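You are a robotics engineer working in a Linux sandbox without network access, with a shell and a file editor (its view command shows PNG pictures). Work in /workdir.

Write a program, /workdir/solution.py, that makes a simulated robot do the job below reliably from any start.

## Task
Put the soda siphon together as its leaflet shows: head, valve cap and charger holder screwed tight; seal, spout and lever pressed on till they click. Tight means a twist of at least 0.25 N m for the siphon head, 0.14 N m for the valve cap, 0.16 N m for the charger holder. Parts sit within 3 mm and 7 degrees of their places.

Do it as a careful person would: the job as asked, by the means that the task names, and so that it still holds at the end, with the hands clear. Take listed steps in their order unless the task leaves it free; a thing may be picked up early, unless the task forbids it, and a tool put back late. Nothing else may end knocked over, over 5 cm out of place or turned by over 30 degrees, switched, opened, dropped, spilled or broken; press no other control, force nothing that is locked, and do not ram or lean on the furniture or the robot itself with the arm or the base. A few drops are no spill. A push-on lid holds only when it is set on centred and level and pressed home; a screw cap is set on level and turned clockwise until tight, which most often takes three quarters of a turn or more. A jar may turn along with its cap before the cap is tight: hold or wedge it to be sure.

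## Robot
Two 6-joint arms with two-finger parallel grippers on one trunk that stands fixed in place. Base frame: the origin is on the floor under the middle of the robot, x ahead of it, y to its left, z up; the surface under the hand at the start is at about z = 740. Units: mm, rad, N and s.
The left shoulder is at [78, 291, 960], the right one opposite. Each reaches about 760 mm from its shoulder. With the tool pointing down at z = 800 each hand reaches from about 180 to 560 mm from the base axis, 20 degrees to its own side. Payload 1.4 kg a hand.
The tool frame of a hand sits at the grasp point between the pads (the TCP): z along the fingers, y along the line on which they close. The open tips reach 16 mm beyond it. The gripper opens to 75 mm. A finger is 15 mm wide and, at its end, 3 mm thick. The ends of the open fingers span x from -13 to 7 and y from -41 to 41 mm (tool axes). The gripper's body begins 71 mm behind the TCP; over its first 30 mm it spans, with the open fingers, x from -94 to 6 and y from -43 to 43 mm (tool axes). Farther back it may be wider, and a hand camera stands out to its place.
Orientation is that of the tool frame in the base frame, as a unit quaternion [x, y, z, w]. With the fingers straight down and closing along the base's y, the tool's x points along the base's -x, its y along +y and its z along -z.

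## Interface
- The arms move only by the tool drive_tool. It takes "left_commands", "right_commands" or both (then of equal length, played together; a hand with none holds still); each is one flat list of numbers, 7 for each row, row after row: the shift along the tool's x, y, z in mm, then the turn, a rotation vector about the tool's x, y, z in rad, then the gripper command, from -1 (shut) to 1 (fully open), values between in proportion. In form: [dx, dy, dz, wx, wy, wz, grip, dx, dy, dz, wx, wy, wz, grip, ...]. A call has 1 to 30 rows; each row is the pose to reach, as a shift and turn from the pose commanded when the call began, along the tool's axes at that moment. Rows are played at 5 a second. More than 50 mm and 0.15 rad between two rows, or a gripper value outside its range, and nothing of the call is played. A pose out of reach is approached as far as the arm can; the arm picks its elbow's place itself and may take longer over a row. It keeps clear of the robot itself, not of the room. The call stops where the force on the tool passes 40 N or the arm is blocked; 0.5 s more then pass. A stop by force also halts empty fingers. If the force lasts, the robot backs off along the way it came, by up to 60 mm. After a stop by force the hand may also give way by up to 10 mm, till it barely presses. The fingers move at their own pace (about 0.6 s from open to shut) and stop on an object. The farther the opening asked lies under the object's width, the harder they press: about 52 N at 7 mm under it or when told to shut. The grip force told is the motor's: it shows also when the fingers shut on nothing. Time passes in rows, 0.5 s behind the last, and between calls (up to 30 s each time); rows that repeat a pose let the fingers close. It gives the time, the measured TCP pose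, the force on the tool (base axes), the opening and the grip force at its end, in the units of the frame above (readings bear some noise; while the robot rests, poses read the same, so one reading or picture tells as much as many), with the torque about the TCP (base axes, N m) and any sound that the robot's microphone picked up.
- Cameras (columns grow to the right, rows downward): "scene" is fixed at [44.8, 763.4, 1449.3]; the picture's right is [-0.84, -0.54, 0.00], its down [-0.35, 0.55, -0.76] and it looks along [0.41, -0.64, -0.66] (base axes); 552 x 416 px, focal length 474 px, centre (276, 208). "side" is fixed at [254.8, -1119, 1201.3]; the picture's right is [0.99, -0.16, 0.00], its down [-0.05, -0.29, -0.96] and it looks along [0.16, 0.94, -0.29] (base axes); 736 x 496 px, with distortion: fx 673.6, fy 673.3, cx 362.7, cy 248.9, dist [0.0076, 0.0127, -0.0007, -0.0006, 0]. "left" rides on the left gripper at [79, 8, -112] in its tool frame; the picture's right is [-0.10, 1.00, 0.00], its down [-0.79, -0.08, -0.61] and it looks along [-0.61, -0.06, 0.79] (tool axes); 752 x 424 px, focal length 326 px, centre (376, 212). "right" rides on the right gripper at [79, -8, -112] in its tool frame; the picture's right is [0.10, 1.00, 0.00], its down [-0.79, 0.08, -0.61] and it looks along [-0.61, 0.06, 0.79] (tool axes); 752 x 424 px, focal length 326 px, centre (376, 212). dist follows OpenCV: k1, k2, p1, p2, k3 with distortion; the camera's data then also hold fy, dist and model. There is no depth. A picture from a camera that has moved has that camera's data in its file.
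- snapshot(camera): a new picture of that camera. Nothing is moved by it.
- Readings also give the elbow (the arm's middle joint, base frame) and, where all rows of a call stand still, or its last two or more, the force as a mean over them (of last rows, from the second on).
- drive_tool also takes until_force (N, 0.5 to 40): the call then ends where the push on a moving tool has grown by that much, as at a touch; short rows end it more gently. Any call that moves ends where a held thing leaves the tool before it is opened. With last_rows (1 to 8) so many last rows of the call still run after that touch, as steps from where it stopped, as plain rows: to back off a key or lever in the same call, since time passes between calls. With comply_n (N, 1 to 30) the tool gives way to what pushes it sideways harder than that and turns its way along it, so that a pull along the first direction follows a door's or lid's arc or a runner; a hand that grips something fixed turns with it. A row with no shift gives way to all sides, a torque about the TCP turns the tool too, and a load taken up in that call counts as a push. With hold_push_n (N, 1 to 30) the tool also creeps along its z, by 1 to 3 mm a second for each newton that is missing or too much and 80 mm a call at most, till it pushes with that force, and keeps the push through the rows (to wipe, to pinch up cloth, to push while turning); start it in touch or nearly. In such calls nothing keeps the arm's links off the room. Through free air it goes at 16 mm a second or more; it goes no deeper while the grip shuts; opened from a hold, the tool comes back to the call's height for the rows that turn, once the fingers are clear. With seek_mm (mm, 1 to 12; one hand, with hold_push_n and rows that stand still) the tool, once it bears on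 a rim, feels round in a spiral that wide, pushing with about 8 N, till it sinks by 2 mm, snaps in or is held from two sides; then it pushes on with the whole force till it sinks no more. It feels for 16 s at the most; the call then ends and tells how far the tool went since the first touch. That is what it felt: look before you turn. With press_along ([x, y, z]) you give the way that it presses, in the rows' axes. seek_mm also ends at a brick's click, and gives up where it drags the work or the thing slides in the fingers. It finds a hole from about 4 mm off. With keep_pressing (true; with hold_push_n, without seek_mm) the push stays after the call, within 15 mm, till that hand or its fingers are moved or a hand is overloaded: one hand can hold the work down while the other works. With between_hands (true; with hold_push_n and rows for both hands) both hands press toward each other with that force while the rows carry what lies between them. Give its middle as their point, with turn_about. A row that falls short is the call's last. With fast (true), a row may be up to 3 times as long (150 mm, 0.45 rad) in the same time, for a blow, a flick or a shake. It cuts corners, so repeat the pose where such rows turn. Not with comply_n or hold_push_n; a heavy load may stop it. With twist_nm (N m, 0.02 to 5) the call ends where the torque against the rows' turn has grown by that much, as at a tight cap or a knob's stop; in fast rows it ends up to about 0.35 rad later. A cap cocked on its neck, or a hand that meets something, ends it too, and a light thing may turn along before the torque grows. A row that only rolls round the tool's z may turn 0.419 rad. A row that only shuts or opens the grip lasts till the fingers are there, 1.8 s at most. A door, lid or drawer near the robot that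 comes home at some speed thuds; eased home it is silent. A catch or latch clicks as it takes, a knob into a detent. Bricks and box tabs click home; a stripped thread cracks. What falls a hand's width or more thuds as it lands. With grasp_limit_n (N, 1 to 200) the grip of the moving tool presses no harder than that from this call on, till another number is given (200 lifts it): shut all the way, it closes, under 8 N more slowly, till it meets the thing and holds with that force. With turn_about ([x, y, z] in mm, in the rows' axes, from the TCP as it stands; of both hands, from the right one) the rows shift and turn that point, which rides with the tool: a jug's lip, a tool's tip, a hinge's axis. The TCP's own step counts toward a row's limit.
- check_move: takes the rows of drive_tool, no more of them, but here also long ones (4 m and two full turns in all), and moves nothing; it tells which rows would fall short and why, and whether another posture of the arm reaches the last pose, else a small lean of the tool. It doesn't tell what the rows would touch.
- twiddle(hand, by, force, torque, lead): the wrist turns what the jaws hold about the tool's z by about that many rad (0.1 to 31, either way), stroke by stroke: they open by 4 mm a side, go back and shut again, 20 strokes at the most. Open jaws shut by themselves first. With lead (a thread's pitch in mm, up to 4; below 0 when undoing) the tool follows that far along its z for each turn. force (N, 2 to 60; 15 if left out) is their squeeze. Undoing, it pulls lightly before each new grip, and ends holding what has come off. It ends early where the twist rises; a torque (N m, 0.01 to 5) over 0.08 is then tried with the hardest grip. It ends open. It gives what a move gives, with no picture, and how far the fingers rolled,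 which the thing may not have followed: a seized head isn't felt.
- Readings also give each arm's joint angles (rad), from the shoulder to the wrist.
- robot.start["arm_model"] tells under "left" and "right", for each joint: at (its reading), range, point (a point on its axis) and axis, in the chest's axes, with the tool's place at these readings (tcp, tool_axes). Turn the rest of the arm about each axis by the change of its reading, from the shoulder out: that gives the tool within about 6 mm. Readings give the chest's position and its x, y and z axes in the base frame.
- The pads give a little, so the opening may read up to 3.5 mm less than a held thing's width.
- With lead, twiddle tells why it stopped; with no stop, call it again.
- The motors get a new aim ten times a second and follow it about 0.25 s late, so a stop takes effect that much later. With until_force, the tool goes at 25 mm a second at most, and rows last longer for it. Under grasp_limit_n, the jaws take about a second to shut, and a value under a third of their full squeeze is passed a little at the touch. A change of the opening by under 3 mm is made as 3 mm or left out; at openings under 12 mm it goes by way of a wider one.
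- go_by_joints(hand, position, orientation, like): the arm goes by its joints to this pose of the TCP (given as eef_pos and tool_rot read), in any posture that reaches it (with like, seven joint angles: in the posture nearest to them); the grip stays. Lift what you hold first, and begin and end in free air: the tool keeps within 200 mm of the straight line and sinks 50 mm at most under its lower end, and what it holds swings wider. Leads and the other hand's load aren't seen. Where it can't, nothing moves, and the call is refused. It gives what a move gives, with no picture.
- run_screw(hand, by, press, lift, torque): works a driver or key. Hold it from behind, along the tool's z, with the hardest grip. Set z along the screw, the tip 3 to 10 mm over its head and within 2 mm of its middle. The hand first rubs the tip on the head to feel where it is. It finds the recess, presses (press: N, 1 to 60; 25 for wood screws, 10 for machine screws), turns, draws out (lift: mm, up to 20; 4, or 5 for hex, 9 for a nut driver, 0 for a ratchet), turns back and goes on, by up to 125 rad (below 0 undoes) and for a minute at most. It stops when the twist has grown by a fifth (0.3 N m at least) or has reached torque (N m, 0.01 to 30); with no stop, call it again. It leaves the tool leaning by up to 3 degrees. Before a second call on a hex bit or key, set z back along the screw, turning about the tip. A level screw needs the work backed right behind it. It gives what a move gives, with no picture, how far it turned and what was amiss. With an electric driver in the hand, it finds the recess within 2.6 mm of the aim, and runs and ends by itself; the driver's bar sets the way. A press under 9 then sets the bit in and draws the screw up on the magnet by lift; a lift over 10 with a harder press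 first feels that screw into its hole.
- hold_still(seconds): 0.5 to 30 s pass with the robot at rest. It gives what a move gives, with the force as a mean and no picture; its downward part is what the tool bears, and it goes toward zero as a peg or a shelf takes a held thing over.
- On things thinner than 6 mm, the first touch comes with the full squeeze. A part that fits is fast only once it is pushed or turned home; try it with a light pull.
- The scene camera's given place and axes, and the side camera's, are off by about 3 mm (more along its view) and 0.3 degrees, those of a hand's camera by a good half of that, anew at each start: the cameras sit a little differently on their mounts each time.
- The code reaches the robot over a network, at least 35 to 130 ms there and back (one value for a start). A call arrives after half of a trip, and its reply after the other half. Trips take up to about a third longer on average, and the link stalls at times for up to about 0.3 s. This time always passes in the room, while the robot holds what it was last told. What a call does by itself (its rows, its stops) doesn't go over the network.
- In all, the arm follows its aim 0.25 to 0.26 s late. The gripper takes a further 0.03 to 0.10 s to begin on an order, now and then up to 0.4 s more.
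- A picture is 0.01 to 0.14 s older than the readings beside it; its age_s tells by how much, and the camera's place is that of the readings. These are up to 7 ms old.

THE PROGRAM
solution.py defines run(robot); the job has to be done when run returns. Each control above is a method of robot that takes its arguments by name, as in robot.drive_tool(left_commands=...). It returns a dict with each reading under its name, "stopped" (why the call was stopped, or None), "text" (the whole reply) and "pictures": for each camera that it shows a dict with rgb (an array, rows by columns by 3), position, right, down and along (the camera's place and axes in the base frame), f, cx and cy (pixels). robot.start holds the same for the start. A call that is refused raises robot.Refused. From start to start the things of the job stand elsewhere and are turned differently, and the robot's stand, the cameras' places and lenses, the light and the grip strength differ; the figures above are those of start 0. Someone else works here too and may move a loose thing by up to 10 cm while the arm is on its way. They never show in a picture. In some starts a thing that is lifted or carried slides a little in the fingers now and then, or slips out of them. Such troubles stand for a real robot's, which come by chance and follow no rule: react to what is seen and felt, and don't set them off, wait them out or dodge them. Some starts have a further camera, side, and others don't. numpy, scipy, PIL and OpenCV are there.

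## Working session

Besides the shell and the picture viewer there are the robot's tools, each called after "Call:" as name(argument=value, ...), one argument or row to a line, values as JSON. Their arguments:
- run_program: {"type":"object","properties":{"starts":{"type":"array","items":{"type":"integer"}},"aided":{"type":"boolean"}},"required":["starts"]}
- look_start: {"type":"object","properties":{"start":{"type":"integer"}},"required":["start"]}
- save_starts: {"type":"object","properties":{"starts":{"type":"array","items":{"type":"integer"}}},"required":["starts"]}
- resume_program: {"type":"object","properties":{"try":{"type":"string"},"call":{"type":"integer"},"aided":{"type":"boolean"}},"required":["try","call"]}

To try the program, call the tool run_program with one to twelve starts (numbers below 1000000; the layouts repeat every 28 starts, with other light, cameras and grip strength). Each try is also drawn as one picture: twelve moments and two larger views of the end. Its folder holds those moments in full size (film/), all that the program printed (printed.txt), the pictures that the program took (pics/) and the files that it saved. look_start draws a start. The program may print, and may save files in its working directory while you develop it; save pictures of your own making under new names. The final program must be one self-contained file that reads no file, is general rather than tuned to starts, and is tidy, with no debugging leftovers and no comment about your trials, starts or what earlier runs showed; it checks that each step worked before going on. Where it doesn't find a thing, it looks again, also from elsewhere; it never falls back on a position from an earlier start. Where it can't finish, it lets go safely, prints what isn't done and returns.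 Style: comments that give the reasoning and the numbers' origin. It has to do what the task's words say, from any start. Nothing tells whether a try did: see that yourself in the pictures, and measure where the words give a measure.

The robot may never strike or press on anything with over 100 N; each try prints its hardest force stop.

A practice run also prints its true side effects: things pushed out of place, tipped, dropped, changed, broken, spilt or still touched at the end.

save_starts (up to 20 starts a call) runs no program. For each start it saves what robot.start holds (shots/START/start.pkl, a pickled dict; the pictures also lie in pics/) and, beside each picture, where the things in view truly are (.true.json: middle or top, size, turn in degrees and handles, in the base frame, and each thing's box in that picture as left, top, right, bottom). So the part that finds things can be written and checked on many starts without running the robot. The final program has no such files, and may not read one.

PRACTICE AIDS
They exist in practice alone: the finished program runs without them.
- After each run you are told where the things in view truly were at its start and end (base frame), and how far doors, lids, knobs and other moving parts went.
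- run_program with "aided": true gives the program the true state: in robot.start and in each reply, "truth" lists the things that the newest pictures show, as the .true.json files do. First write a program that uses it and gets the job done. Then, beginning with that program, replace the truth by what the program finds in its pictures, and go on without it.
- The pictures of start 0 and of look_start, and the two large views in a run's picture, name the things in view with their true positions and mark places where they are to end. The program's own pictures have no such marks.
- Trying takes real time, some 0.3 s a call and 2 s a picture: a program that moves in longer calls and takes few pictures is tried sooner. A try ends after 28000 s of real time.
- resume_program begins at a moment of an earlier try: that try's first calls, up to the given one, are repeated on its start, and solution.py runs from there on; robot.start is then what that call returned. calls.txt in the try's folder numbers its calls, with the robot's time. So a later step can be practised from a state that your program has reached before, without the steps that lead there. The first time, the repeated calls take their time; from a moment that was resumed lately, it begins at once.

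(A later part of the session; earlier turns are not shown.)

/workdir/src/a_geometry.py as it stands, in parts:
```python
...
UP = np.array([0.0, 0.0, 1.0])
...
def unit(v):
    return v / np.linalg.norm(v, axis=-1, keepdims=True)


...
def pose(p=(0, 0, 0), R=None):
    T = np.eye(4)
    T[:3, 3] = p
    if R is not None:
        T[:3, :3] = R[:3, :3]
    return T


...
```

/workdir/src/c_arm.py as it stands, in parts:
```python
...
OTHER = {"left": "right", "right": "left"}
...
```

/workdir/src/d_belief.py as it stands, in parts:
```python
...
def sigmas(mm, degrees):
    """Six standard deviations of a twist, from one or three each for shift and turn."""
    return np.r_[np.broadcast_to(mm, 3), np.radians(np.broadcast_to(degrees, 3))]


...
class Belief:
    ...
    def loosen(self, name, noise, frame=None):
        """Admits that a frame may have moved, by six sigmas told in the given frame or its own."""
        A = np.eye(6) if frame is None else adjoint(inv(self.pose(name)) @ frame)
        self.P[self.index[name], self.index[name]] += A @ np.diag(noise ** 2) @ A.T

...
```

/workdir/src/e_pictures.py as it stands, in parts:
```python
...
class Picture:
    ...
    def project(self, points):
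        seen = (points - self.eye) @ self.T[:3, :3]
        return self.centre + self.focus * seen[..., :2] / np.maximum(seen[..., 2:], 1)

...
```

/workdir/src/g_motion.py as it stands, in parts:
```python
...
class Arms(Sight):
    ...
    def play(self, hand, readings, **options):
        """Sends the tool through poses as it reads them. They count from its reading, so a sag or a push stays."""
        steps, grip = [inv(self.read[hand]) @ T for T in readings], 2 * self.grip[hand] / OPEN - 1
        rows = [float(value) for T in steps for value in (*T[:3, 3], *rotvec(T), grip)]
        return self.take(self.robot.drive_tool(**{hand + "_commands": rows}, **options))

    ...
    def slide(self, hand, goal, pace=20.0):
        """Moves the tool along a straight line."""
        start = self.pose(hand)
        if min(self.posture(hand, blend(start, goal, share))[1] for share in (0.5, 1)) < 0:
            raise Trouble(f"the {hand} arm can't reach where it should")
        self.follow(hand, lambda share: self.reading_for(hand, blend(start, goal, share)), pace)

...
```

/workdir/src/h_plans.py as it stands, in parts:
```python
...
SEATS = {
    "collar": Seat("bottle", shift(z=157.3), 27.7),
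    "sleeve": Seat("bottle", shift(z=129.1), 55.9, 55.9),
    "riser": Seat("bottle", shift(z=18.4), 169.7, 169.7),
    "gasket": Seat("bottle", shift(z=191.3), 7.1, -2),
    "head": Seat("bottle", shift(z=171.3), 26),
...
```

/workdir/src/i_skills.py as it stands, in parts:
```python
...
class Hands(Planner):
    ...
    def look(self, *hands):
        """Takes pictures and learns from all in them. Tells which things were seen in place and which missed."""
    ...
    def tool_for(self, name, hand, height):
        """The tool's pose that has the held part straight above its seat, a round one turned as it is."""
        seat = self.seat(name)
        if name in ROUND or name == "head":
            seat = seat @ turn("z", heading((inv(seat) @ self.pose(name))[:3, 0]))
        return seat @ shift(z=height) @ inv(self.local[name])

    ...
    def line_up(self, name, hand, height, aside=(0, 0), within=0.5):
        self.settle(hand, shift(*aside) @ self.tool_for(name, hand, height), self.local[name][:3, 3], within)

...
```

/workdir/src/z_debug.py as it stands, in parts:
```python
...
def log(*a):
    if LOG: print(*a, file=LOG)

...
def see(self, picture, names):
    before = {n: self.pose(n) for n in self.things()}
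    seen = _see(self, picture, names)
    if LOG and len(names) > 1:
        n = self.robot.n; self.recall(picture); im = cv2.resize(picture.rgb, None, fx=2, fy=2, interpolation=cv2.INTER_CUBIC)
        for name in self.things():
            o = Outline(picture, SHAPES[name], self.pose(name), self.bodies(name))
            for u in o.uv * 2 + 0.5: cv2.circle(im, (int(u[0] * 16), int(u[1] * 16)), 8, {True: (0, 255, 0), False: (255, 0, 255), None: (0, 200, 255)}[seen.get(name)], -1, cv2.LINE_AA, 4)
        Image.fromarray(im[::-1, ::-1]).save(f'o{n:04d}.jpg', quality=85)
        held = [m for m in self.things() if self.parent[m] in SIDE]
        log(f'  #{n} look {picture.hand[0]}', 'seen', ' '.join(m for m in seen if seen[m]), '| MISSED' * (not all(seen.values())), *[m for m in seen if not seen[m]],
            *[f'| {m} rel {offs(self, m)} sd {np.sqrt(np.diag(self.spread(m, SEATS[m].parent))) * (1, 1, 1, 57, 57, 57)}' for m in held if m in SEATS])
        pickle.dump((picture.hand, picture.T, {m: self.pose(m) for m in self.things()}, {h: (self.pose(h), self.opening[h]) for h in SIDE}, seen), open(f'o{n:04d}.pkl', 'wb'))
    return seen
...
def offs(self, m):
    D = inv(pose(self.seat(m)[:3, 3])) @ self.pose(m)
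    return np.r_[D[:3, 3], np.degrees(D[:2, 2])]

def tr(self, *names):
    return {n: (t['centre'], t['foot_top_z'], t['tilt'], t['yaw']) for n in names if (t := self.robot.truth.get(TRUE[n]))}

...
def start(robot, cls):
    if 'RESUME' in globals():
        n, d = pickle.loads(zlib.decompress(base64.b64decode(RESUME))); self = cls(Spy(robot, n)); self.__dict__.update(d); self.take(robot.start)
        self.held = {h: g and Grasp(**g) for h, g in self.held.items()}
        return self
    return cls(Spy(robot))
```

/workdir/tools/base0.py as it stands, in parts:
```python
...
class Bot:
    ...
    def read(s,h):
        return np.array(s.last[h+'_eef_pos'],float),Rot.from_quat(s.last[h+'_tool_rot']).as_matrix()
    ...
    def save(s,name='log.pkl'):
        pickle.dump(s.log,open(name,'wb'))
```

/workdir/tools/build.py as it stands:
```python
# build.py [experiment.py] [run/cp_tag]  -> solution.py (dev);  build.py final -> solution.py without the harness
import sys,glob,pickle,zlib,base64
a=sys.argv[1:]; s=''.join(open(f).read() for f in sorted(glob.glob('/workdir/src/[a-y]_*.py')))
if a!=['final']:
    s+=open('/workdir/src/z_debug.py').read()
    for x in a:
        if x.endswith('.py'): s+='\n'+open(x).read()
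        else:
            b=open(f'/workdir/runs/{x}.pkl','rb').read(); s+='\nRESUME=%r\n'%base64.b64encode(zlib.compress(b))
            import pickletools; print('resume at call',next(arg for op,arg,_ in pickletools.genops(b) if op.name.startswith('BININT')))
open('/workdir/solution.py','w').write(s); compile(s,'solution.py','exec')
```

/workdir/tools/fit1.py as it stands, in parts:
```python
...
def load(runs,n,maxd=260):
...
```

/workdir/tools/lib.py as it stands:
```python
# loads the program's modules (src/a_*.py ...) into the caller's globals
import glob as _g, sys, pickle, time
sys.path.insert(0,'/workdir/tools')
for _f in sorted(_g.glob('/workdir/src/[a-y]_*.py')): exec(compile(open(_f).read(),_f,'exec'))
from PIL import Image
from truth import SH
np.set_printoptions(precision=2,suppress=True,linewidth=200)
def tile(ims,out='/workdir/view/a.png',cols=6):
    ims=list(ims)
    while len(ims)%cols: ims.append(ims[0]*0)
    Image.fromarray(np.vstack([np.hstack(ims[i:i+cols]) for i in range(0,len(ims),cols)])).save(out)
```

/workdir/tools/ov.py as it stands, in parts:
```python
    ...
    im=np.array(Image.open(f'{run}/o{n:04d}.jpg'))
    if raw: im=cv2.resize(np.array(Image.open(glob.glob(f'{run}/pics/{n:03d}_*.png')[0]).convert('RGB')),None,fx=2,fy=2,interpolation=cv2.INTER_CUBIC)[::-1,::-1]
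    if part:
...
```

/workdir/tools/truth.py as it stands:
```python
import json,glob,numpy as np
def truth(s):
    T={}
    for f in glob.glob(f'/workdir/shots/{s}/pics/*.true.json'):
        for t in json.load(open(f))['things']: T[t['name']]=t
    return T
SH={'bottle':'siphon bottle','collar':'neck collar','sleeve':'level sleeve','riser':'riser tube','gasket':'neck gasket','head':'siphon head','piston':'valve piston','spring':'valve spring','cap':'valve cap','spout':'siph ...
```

View /workdir/view/a.png

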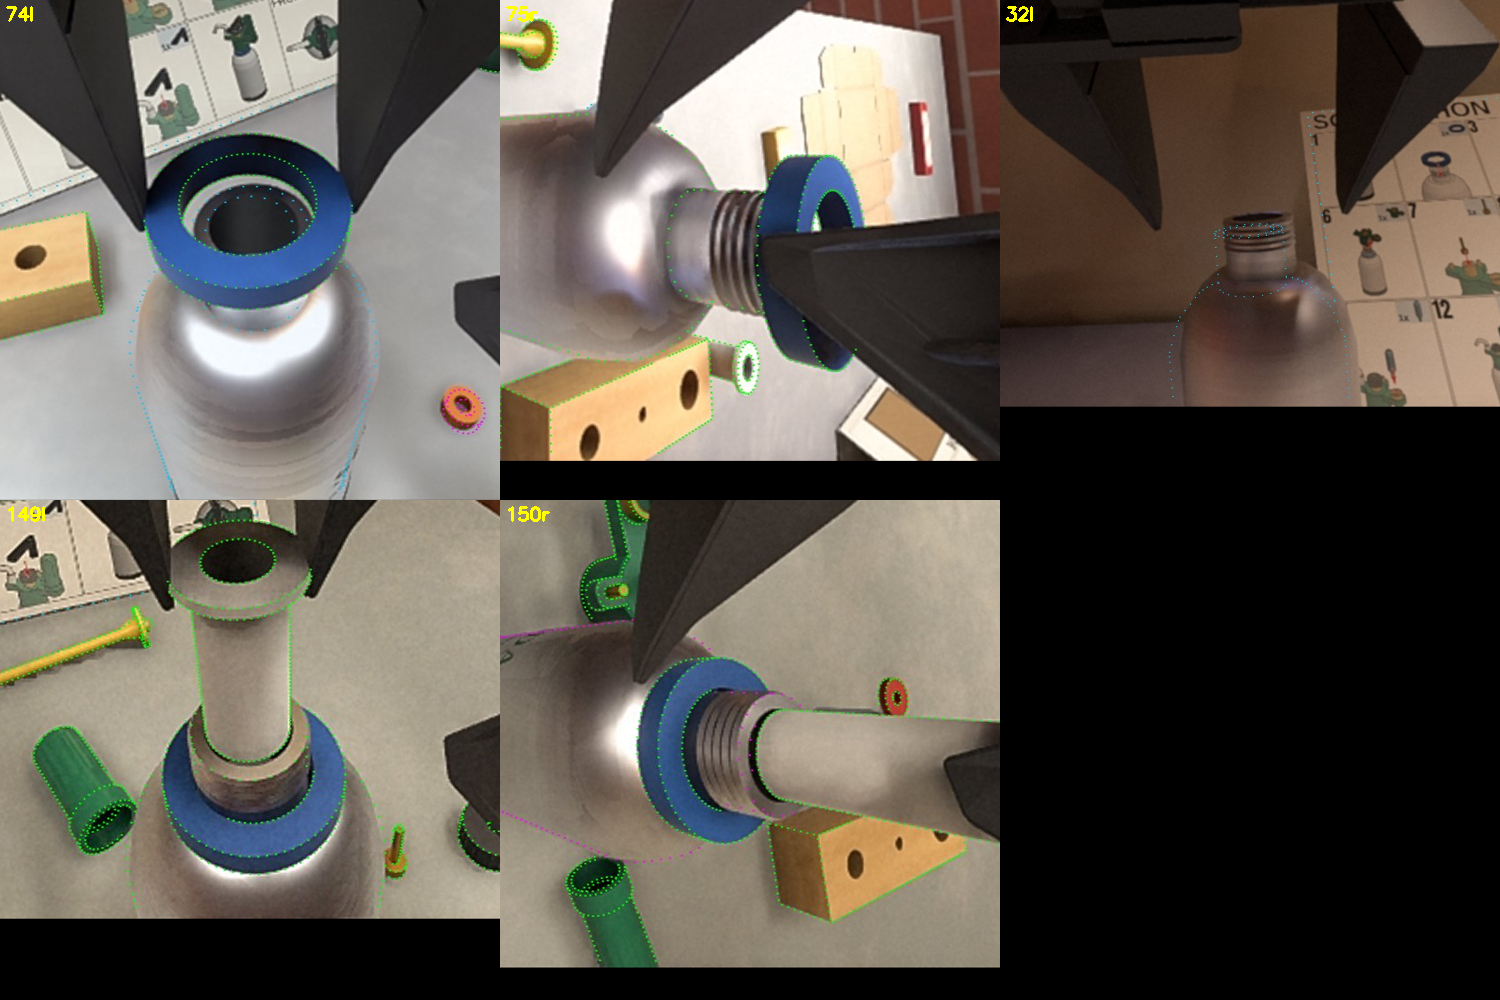

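```bash
cd /workdir; export OPENBLAS_NUM_THREADS=1; grep -B1 -E "peck sleeve" runs/015_start2813/log.txt | grep -v '^--' | sed 's/.*-> //' | paste - - | cut -c1-200; grep -B8 -A8 -E "peck sleeve" runs/015_start2800/log.txt | cut -c1-170 | tail -12; python - <<'E'
exec(open('/workdir/tools/lib.py').read())
import glob
ims=[]
for run,n,dz in (('015_start2806',32,7),('015_start2805',75,0),('015_start2813',150,0)):
    hand,T,P,G,seen=pickle.load(open(f'runs/{run}/o{n:04d}.pkl','rb')); rgb=np.array(Image.open(glob.glob(f'runs/{run}/pics/{n:03d}_*.png')[0]).convert('RGB'))
    p=Picture(dict(rgb=rgb,f=326.2,cx=376,cy=212),T); c=P['bottle'][:3,3]; d=p.eye-c; d[2]=0; u=np.cross(UP,unit(d))
    a,z=np.meshgrid(np.arange(-50,50,.2),np.arange(210,100,-.2)); uv=p.project(c+a[...,None]*u+z[...,None]*UP).astype(np.float32)
    im=cv2.remap(rgb,uv[...,0],uv[...,1],cv2.INTER_CUBIC); im=(255*(im/im.max())**.7).astype(np.uint8); im[::50,::5]=(0,255,0); im[::5,::50]=(0,255,0); ims.append(im)
tile(ims,cols=3)
E
```

```text
[338.3, 85.4, 987.2] F [1.3, -2.9, 8.0] M [0.09, 0.02, 0.03] w 31.9 26.1 	peck sleeve 0 [ 0.94  0.2  54.92 -0.15  0.31] 55.9
[336.5, 85.1, 987.2] F [0.5, -0.9, 7.1] M [0.1, 0.09, 0.0] w 31.7 26.9 	peck sleeve 1 [-0.84  0.16 54.92 -0.18  0.15] 55.9
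[337.2, 84.6, 986.8] F [1.4, -0.7, 9.0] M [0.1, 0.12, -0.01] w 31.7 26.2 	peck sleeve 2 [-0.09 -0.12 54.51 -0.21  0.02] 55.9
[336.8, 85.5, 987.1] F [1.5, -2.1, 8.7] M [0.1, 0.14, 0.0] w 31.7 26.2 	peck sleeve 3 [-0.29  0.58 54.85 -0.41  0.29] 55.9
[335.5, 85.2, 987.0] F [2.5, -2.0, 8.2] M [0.04, 0.09, -0.01] w 31.7 26.0 	peck sleeve 4 [-1.52  0.52 54.73 -0.44  0.15] 55.9
[337.8, 85.0, 987.1] F [0.3, -1.9, 8.3] M [0.14, 0.09, 0.02] w 31.7 26.1 	peck sleeve 5 [ 0.66  0.52 54.83 -0.34  0.03] 55.9
[335.9, 85.7, 987.2] F [2.1, -1.7, 7.2] M [0.08, 0.02, 0.03] w 31.7 26.4 	peck sleeve 6 [-1.2   1.32 54.91 -0.36  0.01] 55.9
[335.9, 84.3, 986.9] F [2.5, -1.5, 8.3] M [0.08, 0.1, -0.02] w 31.7 25.5 	peck sleeve 7 [-1.19 -0.03 54.61 -0.37 -0.01] 55.9
[336.3, 85.2, 986.9] F [1.1, -1.4, 8.9] M [0.09, 0.09, 0.03] w 31.7 26.0 	peck sleeve 8 [-0.78  0.9  54.61 -0.37  0.01] 55.9
[334.3, 86.0, 987.1] F [2.2, -1.5, 9.0] M [0.09, 0.04, 0.0] w 31.7 26.3 	peck sleeve 9 [-2.76  1.77 54.81 -0.38 -0.01] 55.9
[336.3, 84.4, 986.9] F [1.3, -1.7, 8.5] M [0.13, 0.06, 0.04] w 31.7 26.1 	peck sleeve 10 [-0.74  0.31 54.61 -0.4  -0.11] 55.9
[337.2, 86.1, 987.5] F [1.6, -2.1, 6.9] M [0.11, -0.01, 0.02] w 31.7 26.0 	peck sleeve 11 [ 0.25  1.92 55.24 -0.49  0.03] 55.9
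  #108 217.2 drive l n2 [ 0.21 -0.18 -0.19  0.    0.    0.   -1.  ]  -> [403.9, 173.7, 989.1] F [0.8, -1.7, -0.9] M [-0.03, -0.02, 0.01] w 31.5 29.6 
  #109 218.2 drive l n2 [ 0.21 -0.18 -0.19  0.    0.    0.   -1.  ]  -> [403.9, 173.7, 989.2] F [0.3, 0.1, -0.6] M [-0.02, 0.02, 0.02] w 31.5 30.4 
  #110 220.0 drive l n6 [ 5.92 -0.06  0.96  0.    0.    0.   -1.  ]  -> [403.8, 173.4, 984.0] F [-0.7, -0.1, 1.5] M [0.05, -0.01, 0.03] w 31.5 30.4 
peck sleeve 1 [ 0.35  0.07 52.97 -0.66  0.67] 55.9
  #111 222.6 drive l n10 [44.55 -1.89  7.17 -0.    0.01  0.02 -1.  ]  -> [403.8, 171.0, 938.7] F [-0.9, 1.6, 1.7] M [0.0, 0.01, 0.0] w 31.5 30.1 
  #112 look l seen collar bottle sleeve  | sleeve rel [-1.03 -0.13  7.85  0.24 -0.38] sd [0.09 0.29 0.1  0.16 0.1  2.09]
  #113 look r seen collar gasket block riser bottle spring  | sleeve rel [-1.03 -0.14  7.84  0.25 -0.38] sd [0.09 0.29 0.1  0.16 0.1  1.94]
  #114 224.7 drive l n3 [0.   0.   0.   0.   0.   0.   0.09]  -> [403.8, 171.0, 938.2] F [-1.1, 0.1, 2.7] M [0.05, 0.03, 0.0] w 40.5 0.0 
  #115 226.1 drive l n4 [ -0.86   1.01 -35.48   0.    -0.     0.     0.09]  -> [371.0, 162.0, 946.2] F [3.5, -1.8, -1.5] M [-0.03, -0.01, -0.07] w 40.5 0.0 
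  #116 look l seen collar sleeve 
  #117 look r seen collar gasket block riser bottle sleeve | MISSED spring
CHECKPOINT riser 117Traceback (most recent call last):
  File "<stdin>", line 5, in <module>
IndexError: list index out of range
```

View /workdir/view/a.png

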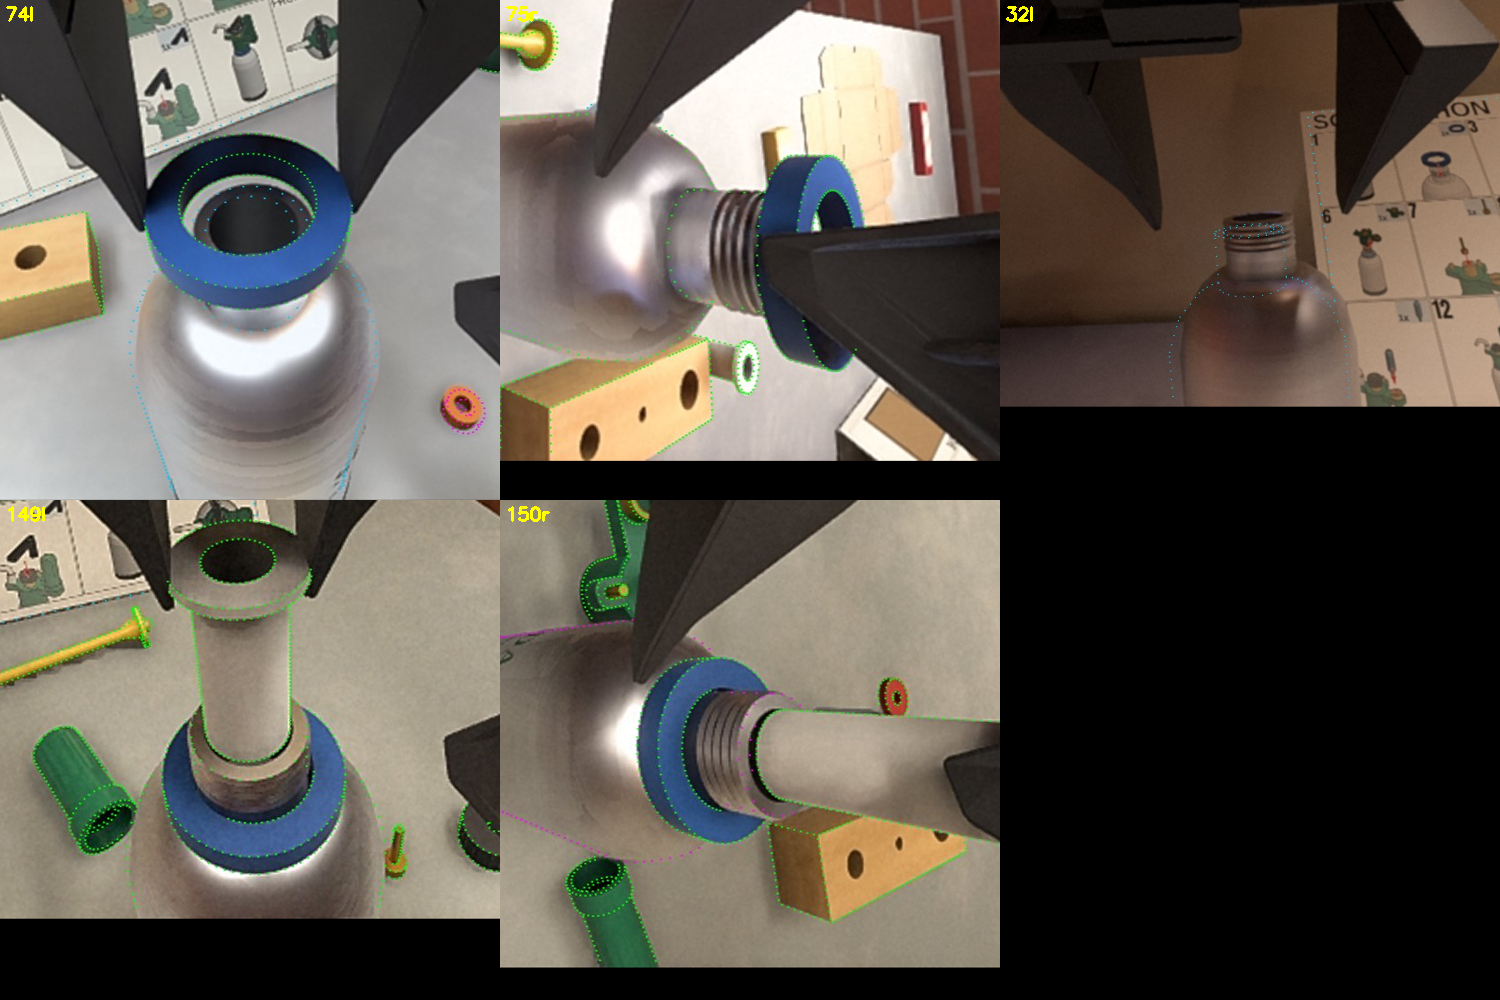

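```bash
cd /workdir; ls runs/015_start2813/pics | grep png | tr '\n' ' '; python - <<'E'
s=open('src/z_debug.py').read()
s=s.replace("""        Image.fromarray(im[::-1, ::-1]).save(""","""        Image.fromarray(picture.rgb).save(f'r{n:04d}.png'); Image.fromarray(im[::-1, ::-1]).save(""")
s+='''
def brief(f):
    def run(robot):
        try: f(robot)
        except Exception as e:
            log(traceback.format_exc()); print('EXC', repr(e), [f'{x.name}:{x.lineno}' for x in traceback.extract_tb(e.__traceback__)][-4:])
    return run
'''
open('src/z_debug.py','w').write(s)
s=open('tools/ov.py').read()
s=s.replace("glob.glob(f'{run}/pics/{n:03d}_*.png')[0]","f'{run}/r{n:04d}.png'"); open('tools/ov.py','w').write(s)
E
cat > tools/e3.py <<'E'
@brief
def run(robot):
    self=start(robot,Hands); name='sleeve'; h='left'; e=SEATS[name].entry
    for i,(aside,push) in enumerate((((0,0),8),((1.5,0),8),((0,1.5),4),((-1.5,0),4),((0,-2),8))):
        self.line_up(name,h,e+1.5,aside); t=self.last['time_s']
        r=self.play(h,[self.read[h]]*2,hold_push_n=push,seek_mm=3,press_along=(-self.pose(h)[2,:3]).tolist())
        print(aside,offs(self,name),round(r['time_s']-t,1),r['stopped'],[l for l in r['text'].split('\n') if not l.startswith(('left','right','time','chest'))],r[h+'_ft_force'])
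        self.loosen('bottle',sigmas((1,1,0),0)); self.look(h,OTHER[h]); print('   ',offs(self,name),tr(self,name,'bottle'))
        self.slide(h,self.tool_for(name,h,e+4),5); print('   up',offs(self,name))
E
python tools/build.py tools/e3.py 015_start2813/cp_sleeve_gate
```

```text
000_left.png 000_right.png 000_scene.png 000_side.png 005_left.png 007_left.png 010_left.png 013_left.png 017_left.png 022_right.png 024_right.png 027_right.png 030_right.png 034_right.png 041_right.png 043_right.png 061_right.png 068_left.png 070_left.png 075_left.png 081_left.png 082_right.png 087_left.png 088_right.png 143_left.png 144_right.png 147_left.png 148_right.png 155_left.png 157_left.png 164_left.png 172_left.png 173_right.png 176_left.png 177_right.png resume at call 150
```

```bash
cd /workdir; grep -n snapshot runs/015_start2813/calls.txt | cut -d: -f2 | awk '{printf $1" "}'; echo; grep look runs/015_start2813/log.txt | awk '{printf $1" "}'; sed -n '148,152p' runs/015_start2813/calls.txt; grep -E "#(148|151)" runs/015_start2813/log.txt | cut -c1-60
```

```text
4 6 8 10 13 17 19 21 23 26 31 33 47 52 54 58 63 64 69 70 119 120 123 124 130 132 138 145 146 149 150 
#31 #33 #47 #52 #54 #58 #63 #64 #69 #70 #119 #120 #123 #124 #130 #132 #138 #145 #146 #149 #150 148 296.5 s drive_tool
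149 296.6 s snapshot
150 296.9 s snapshot
151 299.1 s drive_tool
152 300.6 s drive_tool
  #148 296.5 drive l n3 [ 2.28  0.62  2.83  0.    0.    0.  
  #151 299.1 drive l n6 [ 1.85 -0.02  5.71  0.    0.    0.  
```

```bash
cd /workdir && ls && wc -l src/*.py tools/*.py
```

```text
pics
runs
shots
solution.py
src
start0
tools
view
   264 src/a_geometry.py
    79 src/b_parts.py
   116 src/c_arm.py
   131 src/d_belief.py
   218 src/e_pictures.py
   179 src/f_sight.py
   176 src/g_motion.py
   210 src/h_plans.py
   193 src/i_skills.py
    67 src/z_debug.py
    72 tools/base0.py
    11 tools/build.py
    67 tools/cal1.py
    46 tools/cal2.py
     6 tools/cal3.py
    21 tools/crops.py
    17 tools/e1.py
    30 tools/e2.py
     9 tools/e3.py
    27 tools/exp_body.py
    15 tools/exp_survey.py
    16 tools/exp_track.py
    56 tools/fit0.py
    61 tools/fit1.py
    44 tools/fitfinger.py
    13 tools/geo.py
    40 tools/kin.py
    19 tools/kin_probe.py
    15 tools/lay.py
     3 tools/lay2.py
    11 tools/lib.py
    19 tools/ov.py
    27 tools/pshapes.py
    12 tools/rect.py
    16 tools/sheet.py
    16 tools/t_find.py
    65 tools/t_track.py
     7 tools/truth.py
  2394 total
```

```bash
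cd /workdir && cat tools/e3.py tools/e1.py tools/build.py src/z_debug.py
```

```text
@brief
def run(robot):
    self=start(robot,Hands); name='sleeve'; h='left'; e=SEATS[name].entry
    for i,(aside,push) in enumerate((((0,0),8),((1.5,0),8),((0,1.5),4),((-1.5,0),4),((0,-2),8))):
        self.line_up(name,h,e+1.5,aside); t=self.last['time_s']
        r=self.play(h,[self.read[h]]*2,hold_push_n=push,seek_mm=3,press_along=(-self.pose(h)[2,:3]).tolist())
        print(aside,offs(self,name),round(r['time_s']-t,1),r['stopped'],[l for l in r['text'].split('\n') if not l.startswith(('left','right','time','chest'))],r[h+'_ft_force'])
        self.loosen('bottle',sigmas((1,1,0),0)); self.look(h,OTHER[h]); print('   ',offs(self,name),tr(self,name,'bottle'))
        self.slide(h,self.tool_for(name,h,e+4),5); print('   up',offs(self,name))
def run(robot):
    self=start(robot,Hands); t0=time.time()
    if 'RESUME' not in globals():
        self.begin(); print('found',len(self.things()),round(time.time()-t0)); checkpoint(self,'begin')
        self.move_bottle(); print('bottle',self.pose('bottle')[:3,3],tr(self,'bottle'),round(time.time()-t0))
    for name in ('collar','sleeve','riser','gasket','head'):
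        checkpoint(self,name)
        cost,g=self.direct_grasp(name); print(name,round(cost,1),g and (g.hand,g.width,round(angle(g.T[:3,2],-UP)),round(g.T[2,0],1)),round(time.time()-t0))
        self.pick(name,g); h=g.hand; self.carry(name,h); checkpoint(self,name+'_gate')
        low=self.release_height(name,Grasp(h,inv(self.local[name]),g.width,0)); e=SEATS[name].entry
        self.enter(name,h); print('  in',offs(self,name),'low',round(low,1))
        if name=='head': break
        self.slide(h,self.tool_for(name,h,low+.5),8)
        self.look(h,OTHER[h]); print('  ',offs(self,name),tr(self,name))
        self.let_go(name,h,'bottle',self.seat(name),sigmas(1,(1,1,1)))
        self.slide(h,self.pose(h)@shift(z=-35)); self.look(h,OTHER[h]); print('  end',offs(self,name),tr(self,name))
    checkpoint(self,'end')
# build.py [experiment.py] [run/cp_tag]  -> solution.py (dev);  build.py final -> solution.py without the harness
import sys,glob,pickle,zlib,base64
a=sys.argv[1:]; s=''.join(open(f).read() for f in sorted(glob.glob('/workdir/src/[a-y]_*.py')))
if a!=['final']:
    s+=open('/workdir/src/z_debug.py').read()
    for x in a:
        if x.endswith('.py'): s+='\n'+open(x).read()
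        else:
            b=open(f'/workdir/runs/{x}.pkl','rb').read(); s+='\nRESUME=%r\n'%base64.b64encode(zlib.compress(b))
            import pickletools; print('resume at call',next(arg for op,arg,_ in pickletools.genops(b) if op.name.startswith('BININT')))
open('/workdir/solution.py','w').write(s); compile(s,'solution.py','exec')


# ======================= development harness (not part of the final program) =======================
import pickle, time, base64, zlib, traceback
from PIL import Image
np.set_printoptions(precision=2, suppress=True, linewidth=220)
TRUE = {'bottle':'siphon bottle','collar':'neck collar','sleeve':'level sleeve','riser':'riser tube','gasket':'neck gasket','head':'siphon head','piston':'valve piston','spring':'valve spring','cap':'valve cap','spout':'siphon spout','seal':'inlet seal','charger':'gas charger','holder':'charger holder','lever':'siphon lever'}
LOG = open('log.txt', 'w', buffering=1) if 'OFFLINE' not in globals() else None
def log(*a):
    if LOG: print(*a, file=LOG)

class Spy:
    def __init__(s, robot, n=0): s.r, s.n, s.start, s.Refused, s.truth = robot, n, robot.start, robot.Refused, {}
    def __getattr__(s, k):
        f = getattr(s.r, k)
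        def call(**kw):
            s.n += 1; r = f(**kw)
            for t in r.get('truth') or []: s.truth[t['name']] = t
            if k != 'snapshot' and 'time_s' in r:
                h = kw.get('hand') or ('left' if 'left_commands' in kw else 'right'); c = kw.get(h + '_commands', [])
                extra = [l for l in r['text'].split('\n') if l and not l.startswith(('left_', 'right_', 'time_s', 'chest', 'left joints allow', 'right joints allow'))]
                log(f"  #{s.n} {r['time_s']:.1f} {k[:5]} {h[0]} n{len(c)//7}", np.array(c[-7:]), {a: b for a, b in kw.items() if 'commands' not in a} or '', '->', r[h + '_eef_pos'], 'F', r[h + '_ft_force'], 'M', r[h + '_ft_torque'], 'w', r[h + '_gripper_width'], r[h + '_gripper_force'], extra or '')
            return r
        return call

_see = Sight.see
def see(self, picture, names):
    before = {n: self.pose(n) for n in self.things()}
    seen = _see(self, picture, names)
    if LOG and len(names) > 1:
        n = self.robot.n; self.recall(picture); im = cv2.resize(picture.rgb, None, fx=2, fy=2, interpolation=cv2.INTER_CUBIC)
        for name in self.things():
            o = Outline(picture, SHAPES[name], self.pose(name), self.bodies(name))
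            for u in o.uv * 2 + 0.5: cv2.circle(im, (int(u[0] * 16), int(u[1] * 16)), 8, {True: (0, 255, 0), False: (255, 0, 255), None: (0, 200, 255)}[seen.get(name)], -1, cv2.LINE_AA, 4)
        Image.fromarray(picture.rgb).save(f'r{n:04d}.png'); Image.fromarray(im[::-1, ::-1]).save(f'o{n:04d}.jpg', quality=85)
        held = [m for m in self.things() if self.parent[m] in SIDE]
        log(f'  #{n} look {picture.hand[0]}', 'seen', ' '.join(m for m in seen if seen[m]), '| MISSED' * (not all(seen.values())), *[m for m in seen if not seen[m]],
            *[f'| {m} rel {offs(self, m)} sd {np.sqrt(np.diag(self.spread(m, SEATS[m].parent))) * (1, 1, 1, 57, 57, 57)}' for m in held if m in SEATS])
        pickle.dump((picture.hand, picture.T, {m: self.pose(m) for m in self.things()}, {h: (self.pose(h), self.opening[h]) for h in SIDE}, seen), open(f'o{n:04d}.pkl', 'wb'))
    return seen
Sight.see = see

def offs(self, m):
    D = inv(pose(self.seat(m)[:3, 3])) @ self.pose(m)
    return np.r_[D[:3, 3], np.degrees(D[:2, 2])]

def tr(self, *names):
    return {n: (t['centre'], t['foot_top_z'], t['tilt'], t['yaw']) for n in names if (t := self.robot.truth.get(TRUE[n]))}

def checkpoint(self, tag):
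    d = {k: v for k, v in self.__dict__.items() if k not in ('robot', 'last', 'album', 'latest')}
    d['held'] = {h: g and g.__dict__ for h, g in self.held.items()}
    pickle.dump((self.robot.n, d), open(f'cp_{tag}.pkl', 'wb')); log('CHECKPOINT', tag, self.robot.n)

def start(robot, cls):
    if 'RESUME' in globals():
        n, d = pickle.loads(zlib.decompress(base64.b64decode(RESUME))); self = cls(Spy(robot, n)); self.__dict__.update(d); self.take(robot.start)
        self.held = {h: g and Grasp(**g) for h, g in self.held.items()}
        return self
    return cls(Spy(robot))

def brief(f):
    def run(robot):
        try: f(robot)
        except Exception as e:
            log(traceback.format_exc()); print('EXC', repr(e), [f'{x.name}:{x.lineno}' for x in traceback.extract_tb(e.__traceback__)][-4:])
    return run
```

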